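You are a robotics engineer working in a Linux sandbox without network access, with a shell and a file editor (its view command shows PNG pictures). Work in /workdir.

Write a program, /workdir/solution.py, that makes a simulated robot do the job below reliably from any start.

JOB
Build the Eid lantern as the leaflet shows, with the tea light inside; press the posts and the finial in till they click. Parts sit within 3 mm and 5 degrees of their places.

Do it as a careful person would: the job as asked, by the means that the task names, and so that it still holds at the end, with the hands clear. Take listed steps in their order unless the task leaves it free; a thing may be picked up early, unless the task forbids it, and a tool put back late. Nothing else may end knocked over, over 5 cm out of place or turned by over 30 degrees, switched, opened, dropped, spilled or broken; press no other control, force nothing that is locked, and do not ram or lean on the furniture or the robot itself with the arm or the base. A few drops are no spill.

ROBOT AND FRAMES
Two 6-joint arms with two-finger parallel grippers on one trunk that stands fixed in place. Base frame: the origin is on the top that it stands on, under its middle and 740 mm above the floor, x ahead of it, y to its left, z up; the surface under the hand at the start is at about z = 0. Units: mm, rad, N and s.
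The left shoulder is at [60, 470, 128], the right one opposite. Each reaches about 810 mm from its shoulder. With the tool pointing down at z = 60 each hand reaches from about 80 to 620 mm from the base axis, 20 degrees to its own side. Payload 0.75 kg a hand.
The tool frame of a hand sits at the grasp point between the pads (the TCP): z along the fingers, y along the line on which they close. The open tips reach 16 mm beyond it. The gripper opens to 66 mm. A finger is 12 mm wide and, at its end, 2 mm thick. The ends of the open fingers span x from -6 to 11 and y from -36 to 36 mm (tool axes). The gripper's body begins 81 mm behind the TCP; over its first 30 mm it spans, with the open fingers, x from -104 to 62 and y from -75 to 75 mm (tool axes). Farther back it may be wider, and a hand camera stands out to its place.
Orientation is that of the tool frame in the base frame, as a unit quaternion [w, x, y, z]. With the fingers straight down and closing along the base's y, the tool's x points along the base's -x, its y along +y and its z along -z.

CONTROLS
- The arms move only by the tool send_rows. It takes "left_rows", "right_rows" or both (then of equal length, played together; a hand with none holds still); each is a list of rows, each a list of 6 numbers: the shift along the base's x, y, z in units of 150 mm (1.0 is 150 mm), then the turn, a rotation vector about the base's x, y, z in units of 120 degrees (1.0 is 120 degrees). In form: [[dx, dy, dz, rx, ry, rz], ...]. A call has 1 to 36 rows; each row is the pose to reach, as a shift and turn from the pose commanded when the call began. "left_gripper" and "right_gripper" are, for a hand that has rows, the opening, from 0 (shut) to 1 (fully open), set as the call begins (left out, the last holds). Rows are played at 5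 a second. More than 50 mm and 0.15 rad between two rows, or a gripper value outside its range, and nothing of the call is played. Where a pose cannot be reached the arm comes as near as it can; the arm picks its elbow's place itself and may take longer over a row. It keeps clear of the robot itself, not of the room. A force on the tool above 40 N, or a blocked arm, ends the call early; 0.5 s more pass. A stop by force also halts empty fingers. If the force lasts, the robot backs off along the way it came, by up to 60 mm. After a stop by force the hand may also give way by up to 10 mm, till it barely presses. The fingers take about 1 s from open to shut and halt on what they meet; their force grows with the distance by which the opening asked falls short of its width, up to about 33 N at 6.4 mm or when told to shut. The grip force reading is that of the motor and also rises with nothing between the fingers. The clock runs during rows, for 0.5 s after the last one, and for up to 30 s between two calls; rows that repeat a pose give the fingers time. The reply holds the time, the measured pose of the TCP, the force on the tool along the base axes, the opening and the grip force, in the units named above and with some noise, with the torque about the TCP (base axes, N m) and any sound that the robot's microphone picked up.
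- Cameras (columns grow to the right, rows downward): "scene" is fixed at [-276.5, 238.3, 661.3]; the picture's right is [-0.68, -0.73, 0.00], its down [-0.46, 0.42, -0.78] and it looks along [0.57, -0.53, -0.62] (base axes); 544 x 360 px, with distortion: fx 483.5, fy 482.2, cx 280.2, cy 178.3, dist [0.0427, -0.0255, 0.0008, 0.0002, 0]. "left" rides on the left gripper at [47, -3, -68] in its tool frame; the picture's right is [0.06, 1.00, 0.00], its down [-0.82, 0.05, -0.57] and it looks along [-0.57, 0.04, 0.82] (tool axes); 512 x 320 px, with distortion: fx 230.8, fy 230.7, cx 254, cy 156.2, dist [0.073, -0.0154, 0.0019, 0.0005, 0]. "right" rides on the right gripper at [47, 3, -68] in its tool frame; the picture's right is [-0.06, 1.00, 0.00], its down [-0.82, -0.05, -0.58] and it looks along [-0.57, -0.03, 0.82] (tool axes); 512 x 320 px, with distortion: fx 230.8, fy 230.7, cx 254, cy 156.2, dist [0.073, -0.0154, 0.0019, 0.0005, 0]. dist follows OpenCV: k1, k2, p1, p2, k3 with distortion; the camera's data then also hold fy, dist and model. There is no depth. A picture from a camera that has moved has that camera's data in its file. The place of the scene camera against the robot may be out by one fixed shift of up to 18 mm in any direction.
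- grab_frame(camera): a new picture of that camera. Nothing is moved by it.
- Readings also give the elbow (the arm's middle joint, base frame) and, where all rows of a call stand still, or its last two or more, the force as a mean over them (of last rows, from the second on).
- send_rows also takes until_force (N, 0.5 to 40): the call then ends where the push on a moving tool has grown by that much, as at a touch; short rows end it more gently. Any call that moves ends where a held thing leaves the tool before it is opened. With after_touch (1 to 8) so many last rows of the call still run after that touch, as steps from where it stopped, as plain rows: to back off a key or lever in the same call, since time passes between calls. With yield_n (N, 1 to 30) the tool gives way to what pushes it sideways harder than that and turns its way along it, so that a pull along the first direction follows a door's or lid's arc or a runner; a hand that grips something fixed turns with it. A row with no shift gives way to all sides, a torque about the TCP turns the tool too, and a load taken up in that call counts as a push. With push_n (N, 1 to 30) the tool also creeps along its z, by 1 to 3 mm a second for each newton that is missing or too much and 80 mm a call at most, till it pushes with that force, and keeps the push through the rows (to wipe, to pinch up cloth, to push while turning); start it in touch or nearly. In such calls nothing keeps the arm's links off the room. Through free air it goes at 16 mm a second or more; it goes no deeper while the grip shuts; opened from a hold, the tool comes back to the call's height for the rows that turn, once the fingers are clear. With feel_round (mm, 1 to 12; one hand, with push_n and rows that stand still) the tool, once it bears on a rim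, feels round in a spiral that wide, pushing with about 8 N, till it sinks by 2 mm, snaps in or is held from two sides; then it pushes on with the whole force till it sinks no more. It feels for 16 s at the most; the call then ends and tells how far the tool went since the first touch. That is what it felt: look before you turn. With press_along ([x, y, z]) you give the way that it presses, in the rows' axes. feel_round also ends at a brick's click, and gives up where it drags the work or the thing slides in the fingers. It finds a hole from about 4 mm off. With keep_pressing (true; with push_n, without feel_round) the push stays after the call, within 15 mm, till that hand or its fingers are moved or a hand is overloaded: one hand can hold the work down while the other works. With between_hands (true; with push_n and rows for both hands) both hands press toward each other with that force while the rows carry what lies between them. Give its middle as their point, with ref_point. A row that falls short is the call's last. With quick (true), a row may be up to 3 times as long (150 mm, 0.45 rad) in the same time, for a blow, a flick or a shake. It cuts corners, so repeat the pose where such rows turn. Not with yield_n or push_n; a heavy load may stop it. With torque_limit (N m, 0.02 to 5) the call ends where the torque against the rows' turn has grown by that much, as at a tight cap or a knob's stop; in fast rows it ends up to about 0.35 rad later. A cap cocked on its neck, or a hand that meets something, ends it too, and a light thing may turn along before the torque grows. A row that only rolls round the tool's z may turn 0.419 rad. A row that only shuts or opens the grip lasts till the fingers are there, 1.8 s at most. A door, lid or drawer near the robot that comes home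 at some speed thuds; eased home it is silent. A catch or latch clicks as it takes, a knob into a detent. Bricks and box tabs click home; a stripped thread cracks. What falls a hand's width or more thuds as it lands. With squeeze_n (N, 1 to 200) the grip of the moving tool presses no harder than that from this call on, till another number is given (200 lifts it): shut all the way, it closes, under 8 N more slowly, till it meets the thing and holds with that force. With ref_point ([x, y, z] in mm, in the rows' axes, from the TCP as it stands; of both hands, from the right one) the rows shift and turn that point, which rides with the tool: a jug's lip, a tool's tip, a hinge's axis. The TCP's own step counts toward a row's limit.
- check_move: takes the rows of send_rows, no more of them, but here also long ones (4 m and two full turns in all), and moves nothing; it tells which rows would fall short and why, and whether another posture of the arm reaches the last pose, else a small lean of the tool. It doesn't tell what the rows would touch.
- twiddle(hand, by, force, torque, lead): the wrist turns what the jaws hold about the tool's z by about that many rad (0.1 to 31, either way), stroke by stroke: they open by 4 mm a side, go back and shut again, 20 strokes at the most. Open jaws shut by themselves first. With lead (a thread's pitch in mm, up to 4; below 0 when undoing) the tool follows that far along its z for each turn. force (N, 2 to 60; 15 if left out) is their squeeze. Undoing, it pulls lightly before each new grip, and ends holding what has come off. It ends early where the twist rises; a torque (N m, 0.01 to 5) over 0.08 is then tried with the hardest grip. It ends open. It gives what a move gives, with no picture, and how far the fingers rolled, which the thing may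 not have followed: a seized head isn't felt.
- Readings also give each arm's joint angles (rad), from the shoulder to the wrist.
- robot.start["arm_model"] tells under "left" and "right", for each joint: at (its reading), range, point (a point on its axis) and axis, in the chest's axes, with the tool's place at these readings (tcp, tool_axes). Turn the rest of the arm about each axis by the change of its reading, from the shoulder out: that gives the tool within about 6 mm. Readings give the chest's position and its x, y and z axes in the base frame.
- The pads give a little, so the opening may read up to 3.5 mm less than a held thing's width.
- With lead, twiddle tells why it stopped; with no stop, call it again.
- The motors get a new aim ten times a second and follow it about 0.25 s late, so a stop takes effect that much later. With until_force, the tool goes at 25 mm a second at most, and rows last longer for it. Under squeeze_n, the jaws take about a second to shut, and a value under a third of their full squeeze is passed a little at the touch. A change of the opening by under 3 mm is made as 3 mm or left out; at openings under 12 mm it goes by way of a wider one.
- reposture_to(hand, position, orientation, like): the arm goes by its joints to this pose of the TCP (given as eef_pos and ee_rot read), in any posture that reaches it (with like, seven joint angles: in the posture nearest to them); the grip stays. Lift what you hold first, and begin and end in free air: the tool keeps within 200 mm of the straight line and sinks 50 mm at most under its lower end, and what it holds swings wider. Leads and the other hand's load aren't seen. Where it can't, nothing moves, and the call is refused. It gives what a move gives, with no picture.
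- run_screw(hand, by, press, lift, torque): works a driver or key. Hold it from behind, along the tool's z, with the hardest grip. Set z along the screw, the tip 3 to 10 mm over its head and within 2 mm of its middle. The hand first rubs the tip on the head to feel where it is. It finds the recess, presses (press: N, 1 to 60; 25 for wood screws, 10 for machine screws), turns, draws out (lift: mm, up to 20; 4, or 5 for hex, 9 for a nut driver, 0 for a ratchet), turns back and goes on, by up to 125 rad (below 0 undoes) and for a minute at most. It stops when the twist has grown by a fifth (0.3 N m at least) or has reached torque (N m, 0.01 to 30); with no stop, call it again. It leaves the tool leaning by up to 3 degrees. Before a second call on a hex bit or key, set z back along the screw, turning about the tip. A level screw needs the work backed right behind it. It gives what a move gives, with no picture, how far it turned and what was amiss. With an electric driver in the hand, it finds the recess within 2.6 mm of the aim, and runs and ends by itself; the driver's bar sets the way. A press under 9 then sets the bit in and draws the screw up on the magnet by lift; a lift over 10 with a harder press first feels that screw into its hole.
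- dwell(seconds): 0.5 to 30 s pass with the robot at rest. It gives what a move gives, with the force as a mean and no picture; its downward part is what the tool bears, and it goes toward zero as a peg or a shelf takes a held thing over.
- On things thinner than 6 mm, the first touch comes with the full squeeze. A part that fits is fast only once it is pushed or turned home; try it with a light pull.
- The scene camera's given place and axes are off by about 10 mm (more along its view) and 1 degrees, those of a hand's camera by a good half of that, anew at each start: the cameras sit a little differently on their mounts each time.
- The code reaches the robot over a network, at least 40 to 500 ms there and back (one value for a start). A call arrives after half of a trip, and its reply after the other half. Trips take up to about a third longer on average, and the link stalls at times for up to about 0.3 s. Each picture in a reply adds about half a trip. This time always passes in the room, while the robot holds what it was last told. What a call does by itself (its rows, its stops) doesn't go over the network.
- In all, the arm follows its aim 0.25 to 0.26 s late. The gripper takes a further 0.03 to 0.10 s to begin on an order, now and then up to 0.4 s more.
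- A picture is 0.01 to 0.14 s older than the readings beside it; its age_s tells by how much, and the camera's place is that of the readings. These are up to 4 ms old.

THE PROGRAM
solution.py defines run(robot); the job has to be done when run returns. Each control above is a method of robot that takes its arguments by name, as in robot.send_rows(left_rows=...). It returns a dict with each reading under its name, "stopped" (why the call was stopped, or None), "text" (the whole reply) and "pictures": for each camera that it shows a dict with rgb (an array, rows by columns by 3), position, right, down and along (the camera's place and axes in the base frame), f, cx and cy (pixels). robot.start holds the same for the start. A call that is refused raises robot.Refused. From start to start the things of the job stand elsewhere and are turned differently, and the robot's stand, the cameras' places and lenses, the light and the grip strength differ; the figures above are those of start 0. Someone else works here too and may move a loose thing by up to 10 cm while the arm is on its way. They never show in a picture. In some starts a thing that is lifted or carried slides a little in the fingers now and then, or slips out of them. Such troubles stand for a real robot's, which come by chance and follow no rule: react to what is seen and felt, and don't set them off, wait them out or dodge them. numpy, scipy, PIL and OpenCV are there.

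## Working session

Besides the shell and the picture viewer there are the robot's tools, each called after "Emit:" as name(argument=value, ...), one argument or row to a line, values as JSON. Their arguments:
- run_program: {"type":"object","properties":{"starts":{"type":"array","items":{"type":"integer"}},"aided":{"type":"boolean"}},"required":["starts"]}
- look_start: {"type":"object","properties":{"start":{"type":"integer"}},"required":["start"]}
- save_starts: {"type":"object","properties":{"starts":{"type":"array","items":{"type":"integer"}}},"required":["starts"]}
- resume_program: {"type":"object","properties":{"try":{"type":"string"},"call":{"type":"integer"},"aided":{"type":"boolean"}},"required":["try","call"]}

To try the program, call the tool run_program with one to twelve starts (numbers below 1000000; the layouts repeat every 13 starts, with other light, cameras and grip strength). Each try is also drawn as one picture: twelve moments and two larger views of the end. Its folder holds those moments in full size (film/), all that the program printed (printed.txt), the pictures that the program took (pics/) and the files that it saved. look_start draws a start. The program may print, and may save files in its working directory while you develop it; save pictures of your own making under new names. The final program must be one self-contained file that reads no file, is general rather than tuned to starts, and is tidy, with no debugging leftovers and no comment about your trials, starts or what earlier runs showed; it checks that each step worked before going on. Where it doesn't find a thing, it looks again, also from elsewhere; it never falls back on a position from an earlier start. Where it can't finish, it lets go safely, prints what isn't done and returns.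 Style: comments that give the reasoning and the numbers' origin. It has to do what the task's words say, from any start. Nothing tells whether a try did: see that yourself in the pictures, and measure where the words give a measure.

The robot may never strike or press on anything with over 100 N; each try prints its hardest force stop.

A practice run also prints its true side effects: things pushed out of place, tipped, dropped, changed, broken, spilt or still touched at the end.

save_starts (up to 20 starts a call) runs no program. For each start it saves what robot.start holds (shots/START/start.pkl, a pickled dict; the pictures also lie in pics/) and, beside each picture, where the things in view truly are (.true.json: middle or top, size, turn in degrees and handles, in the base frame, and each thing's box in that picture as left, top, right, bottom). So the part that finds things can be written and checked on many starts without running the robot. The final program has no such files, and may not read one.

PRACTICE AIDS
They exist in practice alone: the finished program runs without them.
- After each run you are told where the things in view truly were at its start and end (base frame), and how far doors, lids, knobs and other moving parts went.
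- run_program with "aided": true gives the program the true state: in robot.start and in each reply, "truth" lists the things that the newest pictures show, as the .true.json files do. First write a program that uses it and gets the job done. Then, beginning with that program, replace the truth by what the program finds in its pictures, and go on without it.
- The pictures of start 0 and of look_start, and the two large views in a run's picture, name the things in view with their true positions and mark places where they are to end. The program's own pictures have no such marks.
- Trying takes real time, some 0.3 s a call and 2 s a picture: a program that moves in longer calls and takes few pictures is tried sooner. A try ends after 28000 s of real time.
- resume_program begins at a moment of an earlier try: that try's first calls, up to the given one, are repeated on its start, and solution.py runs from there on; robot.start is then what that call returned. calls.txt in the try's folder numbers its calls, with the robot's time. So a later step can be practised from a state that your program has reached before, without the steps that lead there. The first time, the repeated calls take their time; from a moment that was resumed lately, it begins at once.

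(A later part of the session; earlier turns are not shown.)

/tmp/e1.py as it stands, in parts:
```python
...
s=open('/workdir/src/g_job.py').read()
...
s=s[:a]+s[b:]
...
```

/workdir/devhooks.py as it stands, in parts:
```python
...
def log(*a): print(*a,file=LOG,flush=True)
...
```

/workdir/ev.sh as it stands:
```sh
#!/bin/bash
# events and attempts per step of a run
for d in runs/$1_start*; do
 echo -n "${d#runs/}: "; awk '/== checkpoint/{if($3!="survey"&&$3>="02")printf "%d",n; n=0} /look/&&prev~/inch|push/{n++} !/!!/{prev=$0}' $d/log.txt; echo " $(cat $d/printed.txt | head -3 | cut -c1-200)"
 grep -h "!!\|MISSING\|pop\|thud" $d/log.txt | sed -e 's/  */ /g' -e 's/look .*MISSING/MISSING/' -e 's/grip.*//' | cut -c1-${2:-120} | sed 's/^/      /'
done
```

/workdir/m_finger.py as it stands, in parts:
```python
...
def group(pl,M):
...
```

Emit:
run_program(
  starts=[33,34,35,36,37,38,39,40,41,42],
  aided=true,
)

```text
start 33: the program ran to its end; ended at 618 s after 422 calls; force stops 0; side effects: none; picture: runs/041_start33/film.png
truly, at the start (base frame, mm): lantern base middle [372.0, -252.0, 11.0], turned 140.0 degrees; green lantern panel middle [381.0, -18.0, 57.0], turned -94.0 degrees; purple lantern panel middle [347.0, -16.0, 57.0], turned -94.0 degrees; purple lantern panel middle [279.0, -11.0, 57.0], turned -94.0 degrees; green lantern panel middle [313.0, -13.0, 57.0], turned -94.0 degrees; battery tea light middle [127.0, -339.0, 18.0], turned 2.0 degrees; lantern roof middle [384.0, -474.0, 39.0], turned 73.0 degrees; lantern post middle [175.0, 24.0, 65.0], turned -94.0 degrees; lantern post middle [172.0, -32.0, 65.0], turned -94.0 degrees; lantern post middle [230.0, 20.0, 65.0], turned -94.0 degrees; lantern post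 middle [226.0, -36.0, 65.0], turned -94.0 degrees; crescent finial middle [233.0, -281.0, 9.0], turned -175.0 degrees; lantern parts board middle [313.0, -444.0, 10.0], turned -92.0 degrees; green t-shirt middle [304.0, 208.0, 23.0], its own corners (two of the hem, then the upper outer ends) [[215.0, 188.0, 2.0], [285.0, 129.0, 15.0], [359.0, 120.0, 11.0], [269.0, 309.0, 1.0]], the middle of its top edge [411.0, 175.0, 14.0], 24% lying open; lantern leaflet middle [584.0, -268.0, 133.0], turned -91.0 degrees
truly, at the end (base frame, mm): lantern base middle [358.0, -262.0, 11.0], turned 140.0 degrees; purple lantern panel middle [385.0, -229.0, 67.0], turned 140.0 degrees; green lantern panel middle [326.0, -236.0, 67.0], turned -129.0 degrees; lantern roof middle [357.0, -262.0, 142.0], turned 140.0 degrees; lantern post middle [299.0, -267.0, 62.0], turned -131.0 degrees; lantern post middle [353.0, -203.0, 62.0], turned -131.0 degrees; lantern post middle [417.0, -256.0, 62.0], turned -130.0 degrees; crescent finial middle [357.0, -262.0, 186.0], turned 50.0 degrees; green t-shirt middle [304.0, 208.0, 23.0], its own corners (two of the hem, then the upper outer ends) [[215.0, 188.0, 2.0], [285.0, 129.0, 15.0], [359.0, 120.0, 11.0], [269.0, 309.0, 1.0]], the middle of its top edge [411.0, 175.0, 14.0], 24% lying open; lantern parts rack middle [271.0, -10.0, 11.0], turned -94.0 degrees; lantern leaflet middle [584.0, -268.0, 133.0], turned -91.0 degrees; lantern parts board middle [313.0, -444.0, 10.0], turned -92.0 degrees
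The lantern is built.

start 34: the program ran to its end; ended at 671 s after 402 calls; force stops 0; side effects: none; picture: runs/041_start34/film.png
truly, at the start (base frame, mm): lantern base middle [281.0, -224.0, 11.0], turned -102.0 degrees; green lantern panel middle [381.0, -54.0, 57.0], turned -106.0 degrees; purple lantern panel middle [348.0, -45.0, 57.0], turned -106.0 degrees; purple lantern panel middle [283.0, -26.0, 57.0], turned -106.0 degrees; green lantern panel middle [316.0, -35.0, 57.0], turned -106.0 degrees; battery tea light middle [397.0, -202.0, 18.0], turned -54.0 degrees; lantern roof middle [386.0, -456.0, 37.0], turned 0.0 degrees; lantern post middle [190.0, 31.0, 65.0], turned -106.0 degrees; lantern post middle [174.0, -23.0, 65.0], turned -106.0 degrees; lantern post middle [242.0, 16.0, 65.0], turned -106.0 degrees; lantern post middle [226.0, -38.0, 65.0], turned -106.0 degrees; crescent finial middle [459.0, -275.0, 9.0], turned 101.0 degrees; lantern parts rack middle [273.0, -23.0, 11.0], turned -106.0 degrees; green t-shirt middle [304.0, 208.0, 23.0], its own corners (two of the hem, then the upper outer ends) [[215.0, 188.0, 2.0], [285.0, 129.0, 15.0], [359.0, 120.0, 11.0], [269.0, 309.0, 1.0]], the middle of its top edge [411.0, 175.0, 14.0], 24% lying open; lantern parts board middle [295.0, -395.0, 10.0], turned -96.0 degrees; lantern leaflet middle [605.0, -221.0, 133.0], turned -90.0 degrees
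truly, at the end (base frame, mm): lantern base middle [272.0, -233.0, 11.0], turned -100.0 degrees; green lantern panel middle [313.0, -240.0, 67.0], turned -100.0 degrees; purple lantern panel middle [265.0, -274.0, 67.0], turned 169.0 degrees; purple lantern panel middle [280.0, -192.0, 67.0], turned 170.0 degrees; green lantern panel middle [231.0, -225.0, 67.0], turned -101.0 degrees; battery tea light middle [272.0, -234.0, 36.0], turned -30.0 degrees; lantern roof middle [271.0, -233.0, 142.0], turned 80.0 degrees; lantern post middle [223.0, -267.0, 62.0], turned -101.0 degrees; lantern post middle [238.0, -184.0, 62.0], turned -101.0 degrees; lantern post middle [306.0, -282.0, 62.0], turned -100.0 degrees; lantern post middle [321.0, -199.0, 62.0], turned -100.0 degrees; crescent finial middle [271.0, -233.0, 186.0], turned -101.0 degrees; green t-shirt middle [304.0, 208.0, 23.0], its own corners (two of the hem, then the upper outer ends) [[215.0, 188.0, 2.0], [285.0, 129.0, 15.0], [359.0, 120.0, 11.0], [269.0, 309.0, 1.0]], the middle of its top edge [411.0, 175.0, 14.0], 24% lying open; lantern parts rack middle [273.0, -23.0, 11.0], turned -106.0 degrees; lantern parts board middle [295.0, -395.0, 10.0], turned -96.0 degrees
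The lantern is built.

start 35: the program ran to its end; ended at 596 s after 395 calls; force stops 0; side effects: none; picture: runs/041_start35/film.png
truly, at the start (base frame, mm): lantern base middle [367.0, -228.0, 11.0], turned 6.0 degrees; green lantern panel middle [350.0, -14.0, 57.0], turned -79.0 degrees; purple lantern panel middle [317.0, -20.0, 57.0], turned -79.0 degrees; purple lantern panel middle [250.0, -34.0, 57.0], turned -79.0 degrees; green lantern panel middle [283.0, -27.0, 57.0], turned -79.0 degrees; battery tea light middle [239.0, -374.0, 26.0], turned 86.0 degrees; lantern roof middle [388.0, -434.0, 39.0], turned 162.0 degrees; lantern post middle [141.0, -27.0, 65.0], turned -79.0 degrees; lantern post middle [152.0, -82.0, 65.0], turned -79.0 degrees; lantern post middle [195.0, -16.0, 65.0], turned -79.0 degrees; lantern post middle [206.0, -71.0, 65.0], turned -79.0 degrees; crescent finial middle [271.0, -523.0, 9.0], turned 141.0 degrees; lantern parts board middle [280.0, -409.0, 10.0], turned -90.0 degrees; green t-shirt middle [304.0, 208.0, 23.0], its own corners (two of the hem, then the upper outer ends) [[215.0, 188.0, 2.0], [285.0, 129.0, 15.0], [359.0, 120.0, 11.0], [269.0, 309.0, 1.0]], the middle of its top edge [411.0, 175.0, 14.0], 24% lying open; lantern leaflet middle [619.0, -220.0, 133.0], turned -90.0 degrees
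truly, at the end (base frame, mm): lantern base middle [370.0, -229.0, 11.0], turned 2.0 degrees; green lantern panel middle [369.0, -186.0, 67.0], turned -178.0 degrees; purple lantern panel middle [328.0, -230.0, 67.0], turned -89.0 degrees; lantern roof middle [371.0, -227.0, 142.0], turned -178.0 degrees; lantern post middle [329.0, -272.0, 62.0], turned -178.0 degrees; lantern post middle [327.0, -188.0, 62.0], turned -179.0 degrees; lantern post middle [410.0, -185.0, 62.0], turned -178.0 degrees; crescent finial middle [371.0, -227.0, 186.0], turned -179.0 degrees; green t-shirt middle [304.0, 208.0, 23.0], its own corners (two of the hem, then the upper outer ends) [[215.0, 188.0, 2.0], [285.0, 129.0, 15.0], [359.0, 120.0, 11.0], [269.0, 309.0, 1.0]], the middle of its top edge [411.0, 175.0, 14.0], 24% lying open; lantern leaflet middle [619.0, -220.0, 133.0], turned -90.0 degrees; lantern parts rack middle [240.0, -36.0, 11.0], turned -79.0 degrees; lantern parts board middle [280.0, -409.0, 10.0], turned -90.0 degrees
The lantern is built.

start 36: the program ran to its end; ended at 512 s after 354 calls; force stops 0; side effects: none; picture: runs/041_start36/film.png
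truly, at the start (base frame, mm): lantern base middle [386.0, -207.0, 11.0], turned 75.0 degrees; green lantern panel middle [336.0, 7.0, 57.0], turned -86.0 degrees; purple lantern panel middle [302.0, 5.0, 57.0], turned -86.0 degrees; purple lantern panel middle [234.0, -1.0, 57.0], turned -86.0 degrees; green lantern panel middle [268.0, 2.0, 57.0], turned -86.0 degrees; battery tea light middle [245.0, -347.0, 26.0], turned -134.0 degrees; lantern roof middle [190.0, -162.0, 31.0], turned 107.0 degrees; lantern post middle [126.0, 19.0, 65.0], turned -86.0 degrees; lantern post middle [131.0, -37.0, 65.0], turned -86.0 degrees; lantern post middle [181.0, 23.0, 65.0], turned -86.0 degrees; lantern post middle [186.0, -33.0, 65.0], turned -86.0 degrees; crescent finial middle [424.0, -365.0, 9.0], turned -32.0 degrees; lantern parts rack middle [223.0, -2.0, 11.0], turned -86.0 degrees; lantern parts board middle [285.0, -377.0, 10.0], turned -88.0 degrees; green t-shirt middle [254.0, 258.0, 23.0], its own corners (two of the hem, then the upper outer ends) [[165.0, 238.0, 2.0], [235.0, 179.0, 15.0], [309.0, 170.0, 11.0], [219.0, 359.0, 1.0]], the middle of its top edge [361.0, 225.0, 14.0], 24% lying open; lantern leaflet middle [571.0, -110.0, 133.0], turned -90.0 degrees
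truly, at the end (base frame, mm): lantern base middle [384.0, -209.0, 11.0], turned 75.0 degrees; green lantern panel middle [424.0, -220.0, 67.0], turned -105.0 degrees; purple lantern panel middle [373.0, -249.0, 67.0], turned 165.0 degrees; green lantern panel middle [343.0, -198.0, 67.0], turned -104.0 degrees; lantern roof middle [383.0, -209.0, 142.0], turned 75.0 degrees; lantern post middle [333.0, -239.0, 62.0], turned -105.0 degrees; lantern post middle [354.0, -157.0, 62.0], turned -105.0 degrees; crescent finial middle [383.0, -210.0, 186.0], turned 75.0 degrees; green t-shirt middle [254.0, 258.0, 23.0], its own corners (two of the hem, then the upper outer ends) [[165.0, 238.0, 2.0], [235.0, 179.0, 15.0], [309.0, 170.0, 11.0], [219.0, 359.0, 1.0]], the middle of its top edge [361.0, 225.0, 14.0], 24% lying open; lantern parts rack middle [223.0, -3.0, 11.0], turned -85.0 degrees; lantern leaflet middle [571.0, -110.0, 133.0], turned -90.0 degrees; lantern parts board middle [285.0, -377.0, 10.0], turned -88.0 degrees
The lantern is built.

start 37: the program ran to its end; ended at 634 s after 411 calls; force stops 0; side effects: none; picture: runs/041_start37/film.png
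truly, at the start (base frame, mm): lantern base middle [402.0, -250.0, 11.0], turned -7.0 degrees; green lantern panel middle [415.0, -57.0, 57.0], turned -91.0 degrees; purple lantern panel middle [382.0, -57.0, 57.0], turned -91.0 degrees; purple lantern panel middle [314.0, -56.0, 57.0], turned -91.0 degrees; green lantern panel middle [348.0, -57.0, 57.0], turned -91.0 degrees; battery tea light middle [409.0, -365.0, 26.0], turned -110.0 degrees; lantern roof middle [167.0, -213.0, 31.0], turned -14.0 degrees; lantern post middle [208.0, -27.0, 65.0], turned -91.0 degrees; lantern post middle [207.0, -83.0, 65.0], turned -91.0 degrees; lantern post middle [263.0, -27.0, 65.0], turned -91.0 degrees; lantern post middle [262.0, -83.0, 65.0], turned -91.0 degrees; crescent finial middle [373.0, -458.0, 17.0], turned 154.0 degrees; lantern parts board middle [308.0, -423.0, 10.0], turned -94.0 degrees; green t-shirt middle [304.0, 208.0, 23.0], its own corners (two of the hem, then the upper outer ends) [[215.0, 188.0, 2.0], [285.0, 129.0, 15.0], [359.0, 120.0, 11.0], [269.0, 309.0, 1.0]], the middle of its top edge [411.0, 175.0, 14.0], 24% lying open; lantern leaflet middle [604.0, -239.0, 133.0], turned -90.0 degrees; lantern parts rack middle [303.0, -56.0, 11.0], turned -91.0 degrees
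truly, at the end (base frame, mm): lantern base middle [394.0, -255.0, 11.0], turned -8.0 degrees; green lantern panel middle [401.0, -213.0, 67.0], turned 172.0 degrees; purple lantern panel middle [352.0, -250.0, 67.0], turned -98.0 degrees; lantern roof middle [394.0, -254.0, 142.0], turned -98.0 degrees; lantern post middle [347.0, -291.0, 62.0], turned 172.0 degrees; lantern post middle [359.0, -208.0, 62.0], turned -99.0 degrees; lantern post middle [442.0, -220.0, 62.0], turned 172.0 degrees; crescent finial middle [394.0, -254.0, 186.0], turned -9.0 degrees; green t-shirt middle [304.0, 208.0, 23.0], its own corners (two of the hem, then the upper outer ends) [[215.0, 188.0, 2.0], [285.0, 129.0, 15.0], [359.0, 120.0, 11.0], [269.0, 309.0, 1.0]], the middle of its top edge [411.0, 175.0, 14.0], 24% lying open; lantern leaflet middle [604.0, -239.0, 133.0], turned -90.0 degrees; lantern parts rack middle [303.0, -57.0, 11.0], turned -91.0 degrees; lantern parts board middle [308.0, -423.0, 10.0], turned -94.0 degrees
The lantern is built.

start 38: the program ran to its end; ended at 532 s after 385 calls; force stops 0; side effects: none; picture: runs/041_start38/film.png
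truly, at the start (base frame, mm): lantern base middle [284.0, -191.0, 11.0], turned 174.0 degrees; green lantern panel middle [417.0, -26.0, 57.0], turned -101.0 degrees; purple lantern panel middle [384.0, -19.0, 57.0], turned -101.0 degrees; purple lantern panel middle [317.0, -6.0, 57.0], turned -101.0 degrees; green lantern panel middle [350.0, -12.0, 57.0], turned -101.0 degrees; battery tea light middle [93.0, -231.0, 18.0], turned -60.0 degrees; lantern roof middle [327.0, -416.0, 39.0], turned -116.0 degrees; lantern post middle [219.0, 42.0, 65.0], turned -101.0 degrees; lantern post middle [208.0, -13.0, 65.0], turned -101.0 degrees; lantern post middle [273.0, 31.0, 65.0], turned -101.0 degrees; lantern post middle [262.0, -23.0, 65.0], turned -101.0 degrees; crescent finial middle [392.0, -231.0, 9.0], turned 143.0 degrees; lantern parts board middle [311.0, -391.0, 10.0], turned -88.0 degrees; green t-shirt middle [254.0, 258.0, 23.0], its own corners (two of the hem, then the upper outer ends) [[165.0, 238.0, 2.0], [235.0, 179.0, 15.0], [309.0, 170.0, 11.0], [219.0, 359.0, 1.0]], the middle of its top edge [361.0, 225.0, 14.0], 24% lying open; lantern leaflet middle [569.0, -170.0, 133.0], turned -90.0 degrees
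truly, at the end (base frame, mm): lantern base middle [279.0, -197.0, 11.0], turned 177.0 degrees; purple lantern panel middle [282.0, -154.0, 67.0], turned 177.0 degrees; green lantern panel middle [237.0, -194.0, 67.0], turned -93.0 degrees; lantern roof middle [278.0, -197.0, 142.0], turned -3.0 degrees; lantern post middle [235.0, -236.0, 62.0], turned -94.0 degrees; lantern post middle [240.0, -152.0, 62.0], turned -94.0 degrees; lantern post middle [323.0, -157.0, 62.0], turned -93.0 degrees; crescent finial middle [279.0, -196.0, 186.0], turned -94.0 degrees; green t-shirt middle [254.0, 258.0, 23.0], its own corners (two of the hem, then the upper outer ends) [[165.0, 238.0, 2.0], [235.0, 179.0, 15.0], [309.0, 170.0, 11.0], [219.0, 359.0, 1.0]], the middle of its top edge [361.0, 225.0, 14.0], 24% lying open; lantern parts rack middle [306.0, -5.0, 11.0], turned -101.0 degrees; lantern parts board middle [311.0, -391.0, 10.0], turned -88.0 degrees
The lantern is built.

start 39: the program ran to its end; ended at 737 s after 543 calls; force stops 0; side effects: none; picture: runs/041_start39/film.png
truly, at the start (base frame, mm): lantern base middle [360.0, -145.0, 11.0], turned -20.0 degrees; green lantern panel middle [330.0, 8.0, 57.0], turned -94.0 degrees; purple lantern panel middle [296.0, 11.0, 57.0], turned -94.0 degrees; purple lantern panel middle [228.0, 16.0, 57.0], turned -94.0 degrees; green lantern panel middle [262.0, 14.0, 57.0], turned -94.0 degrees; battery tea light middle [132.0, -168.0, 18.0], turned -154.0 degrees; lantern roof middle [305.0, -445.0, 37.0], turned -145.0 degrees; lantern post middle [125.0, 53.0, 65.0], turned -94.0 degrees; lantern post middle [121.0, -3.0, 65.0], turned -94.0 degrees; lantern post middle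 [180.0, 48.0, 65.0], turned -94.0 degrees; lantern post middle [176.0, -8.0, 65.0], turned -94.0 degrees; crescent finial middle [378.0, -265.0, 9.0], turned 87.0 degrees; lantern parts board middle [282.0, -347.0, 10.0], turned -95.0 degrees; lantern leaflet middle [569.0, -170.0, 133.0], turned -90.0 degrees; green t-shirt middle [254.0, 258.0, 23.0], its own corners (two of the hem, then the upper outer ends) [[165.0, 238.0, 2.0], [235.0, 179.0, 15.0], [309.0, 170.0, 11.0], [219.0, 359.0, 1.0]], the middle of its top edge [361.0, 225.0, 14.0], 24% lying open
truly, at the end (base frame, mm): lantern base middle [330.0, -165.0, 11.0], turned -20.0 degrees; purple lantern panel middle [344.0, -126.0, 67.0], turned 160.0 degrees; green lantern panel middle [290.0, -151.0, 67.0], turned -110.0 degrees; lantern roof middle [330.0, -166.0, 142.0], turned -110.0 degrees; lantern post middle [276.0, -190.0, 62.0], turned -111.0 degrees; lantern post middle [304.0, -111.0, 62.0], turned -111.0 degrees; lantern post middle [383.0, -140.0, 62.0], turned -110.0 degrees; crescent finial middle [330.0, -165.0, 186.0], turned -111.0 degrees; green t-shirt middle [254.0, 258.0, 23.0], its own corners (two of the hem, then the upper outer ends) [[165.0, 238.0, 2.0], [235.0, 179.0, 15.0], [309.0, 170.0, 11.0], [219.0, 359.0, 1.0]], the middle of its top edge [361.0, 225.0, 14.0], 24% lying open; lantern parts rack middle [218.0, 17.0, 11.0], turned -94.0 degrees; lantern parts board middle [282.0, -347.0, 10.0], turned -95.0 degrees; lantern leaflet middle [569.0, -170.0, 133.0], turned -90.0 degrees
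The lantern is built.

start 40: the program ran to its end; ended at 576 s after 393 calls; force stops 0; side effects: none; picture: runs/041_start40/film.png
truly, at the start (base frame, mm): lantern base middle [344.0, -171.0, 11.0], turned -43.0 degrees; green lantern panel middle [431.0, 12.0, 57.0], turned -87.0 degrees; purple lantern panel middle [397.0, 10.0, 57.0], turned -87.0 degrees; purple lantern panel middle [329.0, 5.0, 57.0], turned -87.0 degrees; green lantern panel middle [363.0, 7.0, 57.0], turned -87.0 degrees; battery tea light middle [475.0, -136.0, 18.0], turned -58.0 degrees; lantern roof middle [409.0, -403.0, 37.0], turned -2.0 degrees; lantern post middle [222.0, 27.0, 65.0], turned -87.0 degrees; lantern post middle [225.0, -29.0, 65.0], turned -87.0 degrees; lantern post middle [277.0, 30.0, 65.0], turned -87.0 degrees; lantern post middle [280.0, -26.0, 65.0], turned -87.0 degrees; crescent finial middle [302.0, -471.0, 17.0], turned 158.0 degrees; lantern parts rack middle [318.0, 5.0, 11.0], turned -87.0 degrees; green t-shirt middle [304.0, 208.0, 23.0], its own corners (two of the hem, then the upper outer ends) [[215.0, 188.0, 2.0], [285.0, 129.0, 15.0], [359.0, 120.0, 11.0], [269.0, 309.0, 1.0]], the middle of its top edge [411.0, 175.0, 14.0], 24% lying open; lantern parts board middle [288.0, -455.0, 10.0], turned -88.0 degrees; lantern leaflet middle [618.0, -236.0, 133.0], turned -90.0 degrees
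truly, at the end (base frame, mm): lantern base middle [341.0, -175.0, 11.0], turned -44.0 degrees; green lantern panel middle [371.0, -204.0, 67.0], turned -134.0 degrees; purple lantern panel middle [311.0, -205.0, 67.0], turned -44.0 degrees; purple lantern panel middle [369.0, -144.0, 67.0], turned 136.0 degrees; green lantern panel middle [311.0, -145.0, 67.0], turned -134.0 degrees; battery tea light middle [340.0, -175.0, 36.0], turned 59.0 degrees; lantern roof middle [341.0, -176.0, 142.0], turned 46.0 degrees; lantern post middle [281.0, -176.0, 62.0], turned -134.0 degrees; lantern post middle [339.0, -115.0, 62.0], turned -134.0 degrees; lantern post middle [342.0, -234.0, 62.0], turned -134.0 degrees; lantern post middle [400.0, -173.0, 62.0], turned -134.0 degrees; crescent finial middle [341.0, -176.0, 186.0], turned -134.0 degrees; lantern leaflet middle [618.0, -236.0, 133.0], turned -90.0 degrees; green t-shirt middle [304.0, 208.0, 23.0], its own corners (two of the hem, then the upper outer ends) [[215.0, 188.0, 2.0], [285.0, 129.0, 15.0], [359.0, 120.0, 11.0], [269.0, 309.0, 1.0]], the middle of its top edge [411.0, 175.0, 14.0], 24% lying open; lantern parts board middle [288.0, -455.0, 10.0], turned -88.0 degrees; lantern parts rack middle [317.0, 4.0, 11.0], turned -87.0 degrees
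The lantern is built.

start 41: the program ran to its end; ended at 728 s after 418 calls; force stops 0; side effects: none; picture: runs/041_start41/film.png
truly, at the start (base frame, mm): lantern base middle [330.0, -213.0, 11.0], turned 171.0 degrees; green lantern panel middle [420.0, 38.0, 57.0], turned -67.0 degrees; purple lantern panel middle [389.0, 25.0, 57.0], turned -67.0 degrees; purple lantern panel middle [326.0, -2.0, 57.0], turned -67.0 degrees; green lantern panel middle [357.0, 11.0, 57.0], turned -67.0 degrees; battery tea light middle [229.0, -354.0, 26.0], turned -151.0 degrees; lantern roof middle [423.0, -448.0, 39.0], turned 1.0 degrees; lantern post middle [218.0, -18.0, 65.0], turned -67.0 degrees; lantern post middle [240.0, -69.0, 65.0], turned -67.0 degrees; lantern post middle [269.0, 4.0, 65.0], turned -67.0 degrees; lantern post middle [291.0, -48.0, 65.0], turned -67.0 degrees; crescent finial middle [151.0, -272.0, 9.0], turned 148.0 degrees; lantern parts board middle [322.0, -439.0, 10.0], turned -98.0 degrees; green t-shirt middle [304.0, 208.0, 23.0], its own corners (two of the hem, then the upper outer ends) [[215.0, 188.0, 2.0], [285.0, 129.0, 15.0], [359.0, 120.0, 11.0], [269.0, 309.0, 1.0]], the middle of its top edge [411.0, 175.0, 14.0], 24% lying open; lantern leaflet middle [619.0, -220.0, 133.0], turned -90.0 degrees; lantern parts rack middle [316.0, -6.0, 11.0], turned -67.0 degrees
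truly, at the end (base frame, mm): lantern base middle [321.0, -218.0, 11.0], turned 171.0 degrees; purple lantern panel middle [328.0, -176.0, 67.0], turned 171.0 degrees; green lantern panel middle [280.0, -211.0, 67.0], turned -99.0 degrees; lantern roof middle [320.0, -218.0, 142.0], turned 81.0 degrees; lantern post middle [273.0, -253.0, 62.0], turned -9.0 degrees; lantern post middle [286.0, -170.0, 62.0], turned -10.0 degrees; lantern post middle [369.0, -183.0, 62.0], turned -9.0 degrees; crescent finial middle [320.0, -217.0, 186.0], turned -100.0 degrees; green t-shirt middle [304.0, 208.0, 23.0], its own corners (two of the hem, then the upper outer ends) [[215.0, 188.0, 2.0], [285.0, 129.0, 15.0], [359.0, 120.0, 11.0], [269.0, 309.0, 1.0]], the middle of its top edge [411.0, 175.0, 14.0], 24% lying open; lantern leaflet middle [619.0, -220.0, 133.0], turned -90.0 degrees; lantern parts board middle [322.0, -439.0, 10.0], turned -98.0 degrees; lantern parts rack middle [316.0, -7.0, 11.0], turned -67.0 degrees
The lantern is built.

start 42: the program ran to its end; ended at 681 s after 401 calls; force stops 0; side effects: none; picture: runs/041_start42/film.png
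truly, at the start (base frame, mm): lantern base middle [425.0, -204.0, 11.0], turned 83.0 degrees; green lantern panel middle [356.0, 36.0, 57.0], turned -66.0 degrees; purple lantern panel middle [325.0, 22.0, 57.0], turned -66.0 degrees; purple lantern panel middle [263.0, -6.0, 57.0], turned -66.0 degrees; green lantern panel middle [294.0, 8.0, 57.0], turned -66.0 degrees; battery tea light middle [200.0, -519.0, 18.0], turned -153.0 degrees; lantern roof middle [191.0, -316.0, 37.0], turned -117.0 degrees; lantern post middle [155.0, -24.0, 65.0], turned -66.0 degrees; lantern post middle [178.0, -75.0, 65.0], turned -66.0 degrees; lantern post middle [205.0, -1.0, 65.0], turned -66.0 degrees; lantern post middle [228.0, -52.0, 65.0], turned -66.0 degrees; crescent finial middle [311.0, -223.0, 9.0], turned -28.0 degrees; lantern parts board middle [289.0, -397.0, 10.0], turned -93.0 degrees; green t-shirt middle [304.0, 208.0, 23.0], its own corners (two of the hem, then the upper outer ends) [[215.0, 188.0, 2.0], [285.0, 129.0, 15.0], [359.0, 120.0, 11.0], [269.0, 309.0, 1.0]], the middle of its top edge [411.0, 175.0, 14.0], 24% lying open; lantern leaflet middle [619.0, -220.0, 133.0], turned -90.0 degrees; lantern parts rack middle [253.0, -10.0, 11.0], turned -66.0 degrees
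truly, at the end (base frame, mm): lantern base middle [415.0, -206.0, 11.0], turned 85.0 degrees; green lantern panel middle [418.0, -164.0, 67.0], turned 175.0 degrees; purple lantern panel middle [373.0, -202.0, 67.0], turned -95.0 degrees; lantern roof middle [414.0, -205.0, 142.0], turned 175.0 degrees; lantern post middle [369.0, -244.0, 62.0], turned 174.0 degrees; lantern post middle [377.0, -160.0, 62.0], turned -96.0 degrees; lantern post middle [453.0, -252.0, 62.0], turned 175.0 degrees; lantern post middle [461.0, -168.0, 62.0], turned -95.0 degrees; crescent finial middle [414.0, -205.0, 186.0], turned -5.0 degrees; green t-shirt middle [304.0, 208.0, 23.0], its own corners (two of the hem, then the upper outer ends) [[215.0, 188.0, 2.0], [285.0, 129.0, 15.0], [359.0, 120.0, 11.0], [269.0, 309.0, 1.0]], the middle of its top edge [411.0, 175.0, 14.0], 24% lying open; lantern leaflet middle [619.0, -220.0, 133.0], turned -90.0 degrees; lantern parts board middle [289.0, -397.0, 10.0], turned -93.0 degrees
The lantern is built.
```

```bash
cd /workdir && ./ev.sh 041 130 | grep -v "SLIDE tea"
```

```text
041_start33: 11111111111 The lantern is built.
       41 67.4 !! LOST finial held [ -79.35 -126.23 35.51] [92.12 -3.53 -3.67] o0.0 stopped in row 9 (right hand): the held thing left t
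       42 !! SEARCH finial
      369 528.6 !! LOST finial held [ -78.3 -112.72 67.13] [ 90.03 -11.14 -18.16] o0.0 stopped in row 3 (right hand): the held thing lef
      370 !! SEARCH finial
      388 !! SLIDE finial [-0.4 1.39 -0.62 0.37 -1.67 -3.27]
041_start34: 11111111111 The lantern is built.
       43 !! SLIDE finial [ 0.86 0.35 -0.93 0.2 1.51 -1.75]
      401 MISSING ['finial'] -> tool [ 181.9 -212.5 251.9]
041_start35: 11211111111 The lantern is built.
041_start36: 11111111111 The lantern is built.
      224 !! SLIDE green panel [ 0.01 0.01 -0.27 0. -0.31 -0.12]
041_start37: 11111111111 The lantern is built.
      387 !! SLIDE finial [ 0.66 0.25 -0.63 -1.15 2.43 -2. ]
      392 MISSING ['finial'] -> tool [ 404.4 -158.1 253.8]
      392 MISSING ['finial'] -> tool [ 404.4 -158.1 253.7]
041_start38: 11111111111 The lantern is built.
041_start39: 11111111111 The lantern is built.
       24 !! SLIDE finial [-0.94 -0.16 1.7 1.94 -6.08 0.25]
      102 152.9 !! LOST post held [-274.82 47.24 136.5 ] [-0.28 -0.54 16.64] o0.0 stopped in row 6 (right hand): the held thing left the
      203 MISSING ['base', 'post'] -> tool [ 292. -164.4 181.3]
      203 MISSING ['post'] -> tool [ 292. -164.4 181.2]
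       !! Lost the post is not where it was
      483 !! SLIDE finial [ 0.38 -0.09 -0.47 0.26 -7.03 0.42]
      524 MISSING ['finial'] -> tool [ 236.6 -121.1 257.6]
      524 MISSING ['finial'] -> tool [ 236.7 -121.1 257.6]
041_start40: 11111111111 The lantern is built.
      194 !! SLIDE purple panel [-0.13 0.29 0.17 -0.2 -0.05 -0.21]
      372 MISSING ['finial'] -> tool [ 276.3 -104.8 252.3]
      372 MISSING ['finial'] -> tool [ 276.3 -104.8 252.3]
      390 MISSING ['finial'] -> tool [ 277.2 -103.4 251.1]
      390 MISSING ['finial'] -> tool [ 277.2 -103.4 251. ]
041_start41: 11121111211 The lantern is built.
      415 MISSING ['finial'] -> tool [ 233.1 -199.8 250.6]
      415 MISSING ['finial'] -> tool [ 233.1 -199.8 250.7]
041_start42: 12111111111 The lantern is built.
      380 !! SLIDE finial [ 0.11 0.02 -0.28 -0.94 1.44 1.03]
```

```bash
cd /workdir && awk '$1>=97 && $1<=260' runs/041_start39/log.txt | grep -v " inch " | sed -e 's/  */ /g' | cut -c1-170 | head -130
```

```text
100 148.3 grip tool [112.4 5.3 108.3] F [ 0.4 -0.1 3.4] o15.1 
101 150.1 straight held [-273.17 48.19 42.18] [-0.13 -0.52 16.28] F [ 0.1 0.1 -2.3] o15.1 
102 152.9 !! LOST post held [-274.82 47.24 136.5 ] [-0.28 -0.54 16.64] o0.0 stopped in row 6 (right hand): the held thing left the tool; the commanded pose is now the mea
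103 154.7 rise tool [111.3 3.5 279.4] F [-0.8 -4. -2.5] o0.0 
104 156.7 travel tool [112. 5.1 164.4] F [1.5 4.9 0.8] o0.0 
105 look rack 0.92/331 post 0.82/77 post 1.00/4 purple 1.00/58 green 0.87/70 purple 0.94/49 green 0.73/11 s5.4 -> tool [112. 5.7 164.6]
106 158.6 travel tool [112.3 6.4 178.9] F [ 0.2 -4.3 -0.8] o36.0 
107 look rack 0.96/320 post 0.77/93 post 0.91/87 purple 0.96/46 green 0.95/56 purple 0.96/50 green 0.74/27 s1.8 -> tool [112.7 6.5 179.1]
108 160.9 straight tool [112. 6.6 141.8] F [0.6 0. 1.3] o36.0 
109 look rack 0.95/299 post 0.81/129 post 0.93/91 purple 1.00/48 green 0.98/45 purple 1.00/18 green 1.00/1 s2.6 -> tool [112.4 6.3 141.9]
110 162.5 straight tool [112.1 6.3 129.7] F [0.2 0.6 1.5] o36.0 
117 170.3 grip tool [112.5 6.3 108.2] F [-0.3 -1.2 2.4] o15.3 
118 172.1 straight held [-273.31 50.25 54.38] [-0.01 -0.37 15.74] F [-1. 0.8 -1.2] o15.3 
119 177.6 travel held [-41.09 45.08 65.91] [-0.04 1.82 -0.02] F [-0.1 0.2 0.6] o15.1 
120 look base 0.95/129 post 0.99/156 post 0.96/168 s2.7 grip [-0.22 -0.03 1.04 0.04 -0.98 -0.13] -> held [-40.37 45.09 64. ] [0.06 2.71 0.34]
121 180.2 straight held [-41.91 44.46 51.39] [0.33 1.81 0.13] F [1.3 0.2 1.2] o15.1 
122 look base 0.99/134 post 0.96/174 post 0.96/168 s1.1 grip [-0.08 0.02 -0.02 -0.01 -0.06 -0.05] -> held [-41.85 44.68 51.51] [0.35 1.88 0.13]
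135 193.9 push held [-43.12 40.19 19.1 ] [ 0.32 1.73 -0.27] F [2.3 2.7 3.4] o15.1 
136 look base 0.99/144 post 0.97/234 post 0.99/167 s1.1 grip [-0.64 0.01 -0.17 0.01 -0.45 -0.03] -> held [-42.45 41.71 19.39] [ 0.26 2.13 -0.58]
137 196.1 push held [-42.81 41.7 19.36] [ 0.09 2.49 -0.73] F [2.8 3.1 7.1] o15.1 
138 197.4 push held [-43.25 40.42 18.77] [-0.05 2.87 -0.77] F [ 3.3 3.8 10. ] o15.1 
139 198.8 push held [-43.94 39.93 18.77] [-0.03 3.29 -0.54] F [ 3.9 4.2 13.4] o15.3 
140 200.2 push held [-44.66 38.32 18.47] [-0.05 3.45 -0.56] F [ 4.7 6. 15.6] o15.3 
141 201.6 push held [-44.9 38.14 18.48] [ 0.01 4.12 -0.53] F [ 6. 7.8 18.5] o15.3 
142 204.3 relax held [-44.7 38.86 23.11] [ 0.15 4.72 -0.52] F [ 0.3 1.8 -1.2] o15.3 
143 205.9 grip held [-45.24 39.64 23.96] [ 0.02 4.95 -0.52] F [ 1.4 1.4 -0.8] o36.4 
144 207.7 rise tool [320. -88.5 165.8] F [ 0.4 -0.7 -1.8] o36.4 
145 208.8 travel tool [324.4 -84.6 178.7] F [-1.6 -2.2 -1.4] o36.4 
146 look base 0.98/96 post 0.99/121 post 0.98/98 s1.7 -> tool [324.7 -84.8 178.5]
147 210.8 straight tool [325.2 -83.2 141. ] F [ 0.1 -0.8 -0.4] o36.4 
148 look base 0.99/124 post 0.98/168 post 0.99/91 s1.8 -> tool [325.6 -83.6 141. ]
149 212.2 straight tool [325.1 -82.5 128. ] F [ 0.5 -0.3 1.2] o36.4 
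156 220.0 grip tool [325. -83.2 108.1] F [-0.1 0.2 2.7] o15.1 
157 221.4 push held [-42.41 40.77 19.72] [ 0.01 0.29 -1.09] F [2.5 3.3 7. ] o15.1 
158 222.8 push held [-42.92 40.22 19.83] [-0.13 0.68 -1.2 ] F [ 2.9 3.2 10.2] o15.1 
159 224.1 push held [-43.62 38.2 19.41] [-0.16 0.83 -1.22] F [ 2.2 3. 11.1] o15.3 
160 225.5 push held [-44.07 37.14 18.66] [-0.02 1.01 -1.25] F [ 3.8 4.1 15.5] o15.3 heard: snap
161 228.3 relax held [-45.39 38.85 23.03] [-0.31 1.8 -1.07] F [ 1.7 2.6 -1.7] o15.3 
162 229.9 grip held [-44.24 38.99 25.19] [-0.02 2.01 -1.07] F [ 1.1 1.6 -0.9] o36.4 
163 231.7 rise tool [319.3 -87.6 168.4] F [-0.6 -0.5 -1.9] o36.4 
164 234.2 travel tool [114.5 59.5 180. ] F [-0.3 -5.3 -1.7] o36.4 
165 look rack 0.99/179 post 0.97/92 purple 0.98/49 green 1.00/44 purple 1.00/16 s1.6 -> tool [114.6 59.4 180.4]
166 236.5 straight tool [115. 61.7 136.3] F [0.2 3.3 0.9] o36.4 
167 look rack 1.00/214 post 0.98/129 purple 1.00/57 green 1.00/12 s1.7 -> tool [115. 61.7 136.3]
168 237.8 straight tool [115.2 61.5 123.7] F [0.4 2.5 0.3] o36.4 
175 245.6 grip tool [116.1 61.6 107. ] F [0.8 3. 4.4] o15.3 
176 247.4 straight held [-286.82 109.47 54.72] [-0.33 1.48 15.2 ] F [-0.1 -0.1 -1.1] o15.3 
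177 252.4 travel held [-42.22 -39.16 65.03] [ 0.1 1.58 -0. ] F [0.1 0.1 0.7] o15.3 
178 look base 0.91/101 post 1.00/23 post 0.97/155 post 0.94/35 post 0.95/175 s1.6 grip [ 0.08 -0.12 -0.69 0.1 -0.16 -0.06] -> held [-39.96 -37.79 65.49] [ 0.18 1.75 -0.39
179 255.1 straight held [-41.03 -38.71 51.02] [0.11 1.59 0.3 ] F [-0.8 -0.7 0.8] o15.1 
180 look base 0.95/93 post 0.94/16 post 0.99/178 post 1.00/45 post 0.93/175 s1.5 grip [ 0.16 -0.01 -0. 0. 0.09 -0.03] -> held [-40.92 -38.98 50.94] [0.14 1.49 0.33]
192 267.7 push held [-43.47 -43.17 23.21] [-0.08 1.24 0.24] F [ 1.6 1.3 -0.1] o15.1 
193 look base 0.99/68 post 0.98/235 post 0.86/125 post 0.94/175 s1.8 grip [-0.07 0. -0.15 0.02 -0.07 -0.03] -> held [-42.58 -42.36 23.41] [-0. 1.35 0.16]
194 269.8 push held [-45.51 -46.31 20.07] [-0.51 0.82 0.11] F [1.9 2.8 0.3] o15.1 
195 271.2 push held [-47.18 -48.55 19.42] [-0.89 0.68 0.11] F [3.1 3.2 6. ] o15.1 
196 272.5 push held [-48.03 -50.41 19.15] [-1.14 0.73 0.1 ] F [3.4 3.2 9.7] o15.3 
197 273.9 push held [-48.65 -52.59 18.64] [-1.15 0.89 0.41] F [ 3.9 4.1 11.8] o15.3 
198 275.3 push held [-49.33 -55.92 18.54] [-1.31 0.87 0.24] F [ 3.8 3.1 14. ] o15.5 
199 278.1 relax held [-49.81 -57.06 23.45] [-1.38 1.21 0.43] F [ 1.3 0.9 -3.1] o15.3 
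200 279.6 grip held [-50.23 -54.78 25.88] [-1.42 1.94 0.28] F [ 0.7 0.8 -1.2] o36.4 
201 281.4 rise tool [ 281.8 -174.8 167. ] F [-0.5 0.5 -0.2] o36.4 
202 282.5 travel tool [ 291.9 -164.7 181.4] F [-1.5 -2.1 -0.6] o36.4 
203 look post 0.45/118 s0.6 MISSING ['base', 'post'] -> tool [ 292. -164.4 181.3]
203 look base 0.98/110 post 0.95/20 post 0.97/117 post 0.87/111 s1.6 MISSING ['post'] -> tool [ 292. -164.4 181.2]
204 285.4 rise tool [ 291. -164.5 239. ] F [-1. -0.3 -0.6] o36.4 
205 286.7 travel tool [ 284.8 -171.1 161.6] F [-0.3 -0.5 1.6] o36.4 
206 look base 0.97/101 post 0.97/137 post 0.99/78 post 1.00/77 s1.7 -> tool [ 285.2 -171.3 161.4]
207 288.3 travel tool [ 284.7 -171. 173. ] F [ 0.1 -1.3 -1.6] o36.4 
208 look base 0.98/103 post 0.98/123 post 1.00/74 post 1.00/71 s0.7 -> tool [ 284.7 -171. 172.8]
209 290.5 straight tool [ 285.9 -169.4 138.6] F [0.3 0. 1.2] o36.4 
210 look base 0.98/100 post 0.99/172 post 0.99/88 post 1.00/91 s1.8 -> tool [ 285.7 -169.4 138.3]
211 291.9 straight tool [ 284.3 -170.7 125.4] F [0.8 0.5 0.9] o36.4 
217 298.7 grip tool [ 284. -170. 106.9] F [-0.7 0. 2. ] o15.3 
218 300.1 push held [-42.22 -42.51 19.25] [ 0.25 -0.01 -0.24] F [2.5 2.6 5.7] o15.1 
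219 301.4 push held [-43.61 -44.73 19.36] [ 0.39 0.17 -0.4 ] F [3.2 3.5 8.1] o15.3 
220 302.8 push held [-44.6 -47.22 18.98] [ 0.44 0.42 -0.25] F [3. 2.9 9.3] o15.3 
221 304.2 push held [-45.27 -48.76 18.61] [ 0.49 0.66 -0.09] F [ 3.8 4.1 12.8] o15.3 
222 305.6 push held [-45.68 -50.55 18.52] [ 0.73 0.78 -0.26] F [ 4.2 3.5 16.1] o15.3 
223 308.4 relax held [-46.45 -50.38 23.56] [ 1.29 0.96 -0.23] F [ 1.2 2. -2.6] o15.3 
224 310.1 grip held [-44.87 -48.92 25.42] [ 1.76 0.62 -0.16] F [ 1.2 1.3 -0.8] o36.4 
225 311.9 rise tool [ 277.2 -177.9 168.4] F [-0.3 -0.2 -1.6] o36.4 
226 313.0 travel tool [ 283.6 -170. 175.1] F [-1.3 -1.9 -0.4] o36.4 
227 look base 0.97/110 post 1.00/4 post 0.98/119 post 0.97/74 post 1.00/69 s2.5 -> tool [ 283.6 -169.9 175.3]
228 315.0 straight tool [ 280.6 -171.5 137. ] F [ 0.9 -0.4 1.2] o36.4 
229 look base 0.98/97 post 0.93/174 post 1.00/88 post 1.00/91 s0.8 -> tool [ 280.7 -171.6 137. ]
230 316.4 straight tool [ 281.3 -171. 124. ] F [0. 0.6 1.7] o36.4 
236 323.4 grip tool [ 278.8 -171.9 107. ] F [-0.1 -0.5 1.8] o15.1 
237 324.8 push held [-42.57 -41.97 19.42] [ 0.06 -0.18 -0.42] F [2.8 2.6 7.7] o15.1 
238 326.1 push held [-43.24 -42.78 19.34] [ 0.2 0. -0.42] F [2.6 2.6 9.7] o15.1 
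239 327.5 push held [-44.25 -44.23 18.96] [ 0.34 0.18 -0.52] F [ 3. 2. 13.5] o15.3 
240 328.9 push held [-44.4 -44.93 18.17] [ 0.74 0.31 -0.45] F [ 4.5 4. 16.2] o15.3 heard: snap
241 331.7 relax held [-45.69 -45.65 20.44] [ 0.93 0.75 -0.43] F [ 1. 1. -3.3] o15.1 
242 333.2 grip held [-44.98 -45.16 22.6 ] [ 1.14 0.46 -0.26] F [ 0.6 0.9 -1.7] o36.2 
243 335.0 rise tool [ 273.8 -176.7 163.7] F [ 1.1 0.2 -1.2] o36.2 
244 337.8 travel tool [ 126.9 -162.2 83.5] F [1.2 0.4 1.8] o62.3 
245 look tea li 0.85/99 s1.2 -> tool [ 126.5 -162.5 83.7]
246 339.7 straight tool [ 125.8 -161.8 43.3] F [0.2 1. 0.4] o62.3 
247 look tea li 0.86/125 s1.5 -> tool [ 126. -161.9 43.3]
248 341.0 straight tool [ 126.3 -161.5 30.7] F [-0.9 0. 2.2] o62.3 
254 348.3 grip tool [ 125.7 -161.6 14.9] F [ 0.2 -0.2 3.6] o36.2 
255 350.1 straight held [-192.58 -76.12 28.66] [ 0.82 -0.32 16.98] F [ 0. -0.7 -1.9] o36.2 
256 354.6 travel held [ 0.3 -0.31 50.65] [ 0.04 -1.33 -0.15] F [0.5 0.2 1. ] o36.2 
257 look base 0.96/112 post 1.00/53 post 0.61/246 post 1.00/118 tea li 0.84/158 s4.9 grip [ 0.25 0.01 -0.57 -0.14 2.89 -0.02] -> held [ 3.16 1.46 51.15] [-0.03 1.59 -1.18
258 357.4 straight held [-0.87 -0.15 33.76] [ 0.45 -0.41 -0.03] F [0.6 1.8 0.4] o36.2 
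259 look base 0.92/134 post 0.74/225 post 0.86/135 tea li 0.84/158 s4.3 grip [ 0.13 -0.01 -0.43 0.02 0.03 -0.02] -> held [-0.78 -0.35 34. ] [ 0.46 -0.45 0.1 ]
```

```bash
cd /workdir && cat > t_click.py <<'EOF'
import re,glob,sys,numpy as np
np.set_printoptions(precision=1,suppress=True,linewidth=200)
for f in sorted(sum([glob.glob('runs/%s_start*/log.txt'%r) for r in sys.argv[1:]],[])):
    out=[]; seq=[]; L=open(f).read().split('\n'); prev=None
    for l in L:
        m=re.match(r'\s*\d+\s+[\d.]+ (\w+)\s+held \[([^\]]*)\] \[[^\]]*\] F \[([^\]]*)\]',l)
        if m and m.group(1)=='push':
            seq.append((np.array(m.group(2).split(),float),np.array(m.group(3).split(),float),'snap' in l))
        elif 'look' in l: seq=[]
        elif m and m.group(1)=='relax' and seq:
            d=np.linalg.norm(seq[-1][0][:2]-seq[0][0][:2])
            out.append('%s%d:%.0fN/%.0fmm%s'%('F' if seq[0][0][2]>100 else '',len(seq),seq[-1][1][2],d,'' if any(s[2] for s in seq) else '(no)')); seq=[]
    print(f[5:-8],*out)
EOF
python3 t_click.py 039 041 033
```

```text
033_start21 2:16N/1mm 2:17N/1mm 2:14N/0mm 1:15N/0mm F1:15N/0mm
033_start22 1:16N/0mm 2:19N/1mm 1:15N/0mm 2:18N/1mm
033_start23 2:18N/0mm 1:15N/0mm 2:15N/1mm 2:15N/0mm F2:20N/0mm
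033_start24 2:17N/0mm 2:16N/0mm 2:16N/0mm 1:15N/0mm F5:31N/1mm(no) F2:17N/0mm
033_start25 3:16N/1mm 2:15N/1mm 3:15N/2mm 2:16N/0mm F5:34N/5mm(no) F5:27N/40mm(no) F5:4N/34mm(no)
033_start30 2:17N/1mm 1:15N/0mm 2:15N/1mm 2:15N/1mm F5:37N/4mm(no) F3:25N/1mm F1:16N/0mm
039_start26 1:15N/0mm 1:14N/0mm 1:16N/0mm 1:14N/0mm F2:20N/0mm
039_start27 2:19N/0mm 2:16N/1mm 1:15N/0mm 2:19N/0mm F1:14N/0mm
039_start28 1:14N/0mm 1:15N/0mm 2:19N/0mm 2:16N/0mm
039_start29 1:16N/0mm 1:15N/0mm 1:15N/0mm 2:18N/0mm F2:18N/0mm
039_start31 2:20N/0mm 3:22N/0mm 2:19N/1mm 2:18N/0mm F2:20N/0mm
039_start32 1:14N/0mm 2:16N/0mm 2:17N/0mm 2:15N/1mm F2:18N/0mm
041_start33 2:17N/2mm 1:13N/0mm 2:16N/1mm 2:15N/1mm F2:19N/0mm
041_start34 1:13N/0mm 2:16N/1mm 1:14N/0mm 2:17N/0mm F2:19N/0mm
041_start35 2:17N/0mm 2:18N/1mm 2:18N/1mm 2:17N/0mm F2:18N/1mm
041_start36 1:15N/0mm 1:15N/0mm 2:16N/0mm 2:15N/0mm F2:19N/0mm
041_start37 2:19N/0mm 2:18N/0mm 2:19N/1mm 2:18N/1mm F2:18N/0mm
041_start38 2:19N/1mm 2:19N/0mm 2:18N/0mm 1:13N/0mm F2:18N/0mm
041_start39 2:18N/1mm 2:16N/1mm 5:18N/4mm(no) 4:16N/4mm 5:14N/10mm(no) 5:16N/9mm(no) 4:16N/3mm F2:16N/1mm
041_start40 1:16N/0mm 2:15N/0mm 2:20N/0mm 2:19N/0mm F2:20N/0mm
041_start41 2:19N/1mm 2:18N/1mm 2:19N/0mm 2:17N/0mm F2:17N/0mm
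041_start42 1:17N/0mm 1:16N/0mm 1:16N/0mm 2:19N/1mm F1:16N/0mm
```

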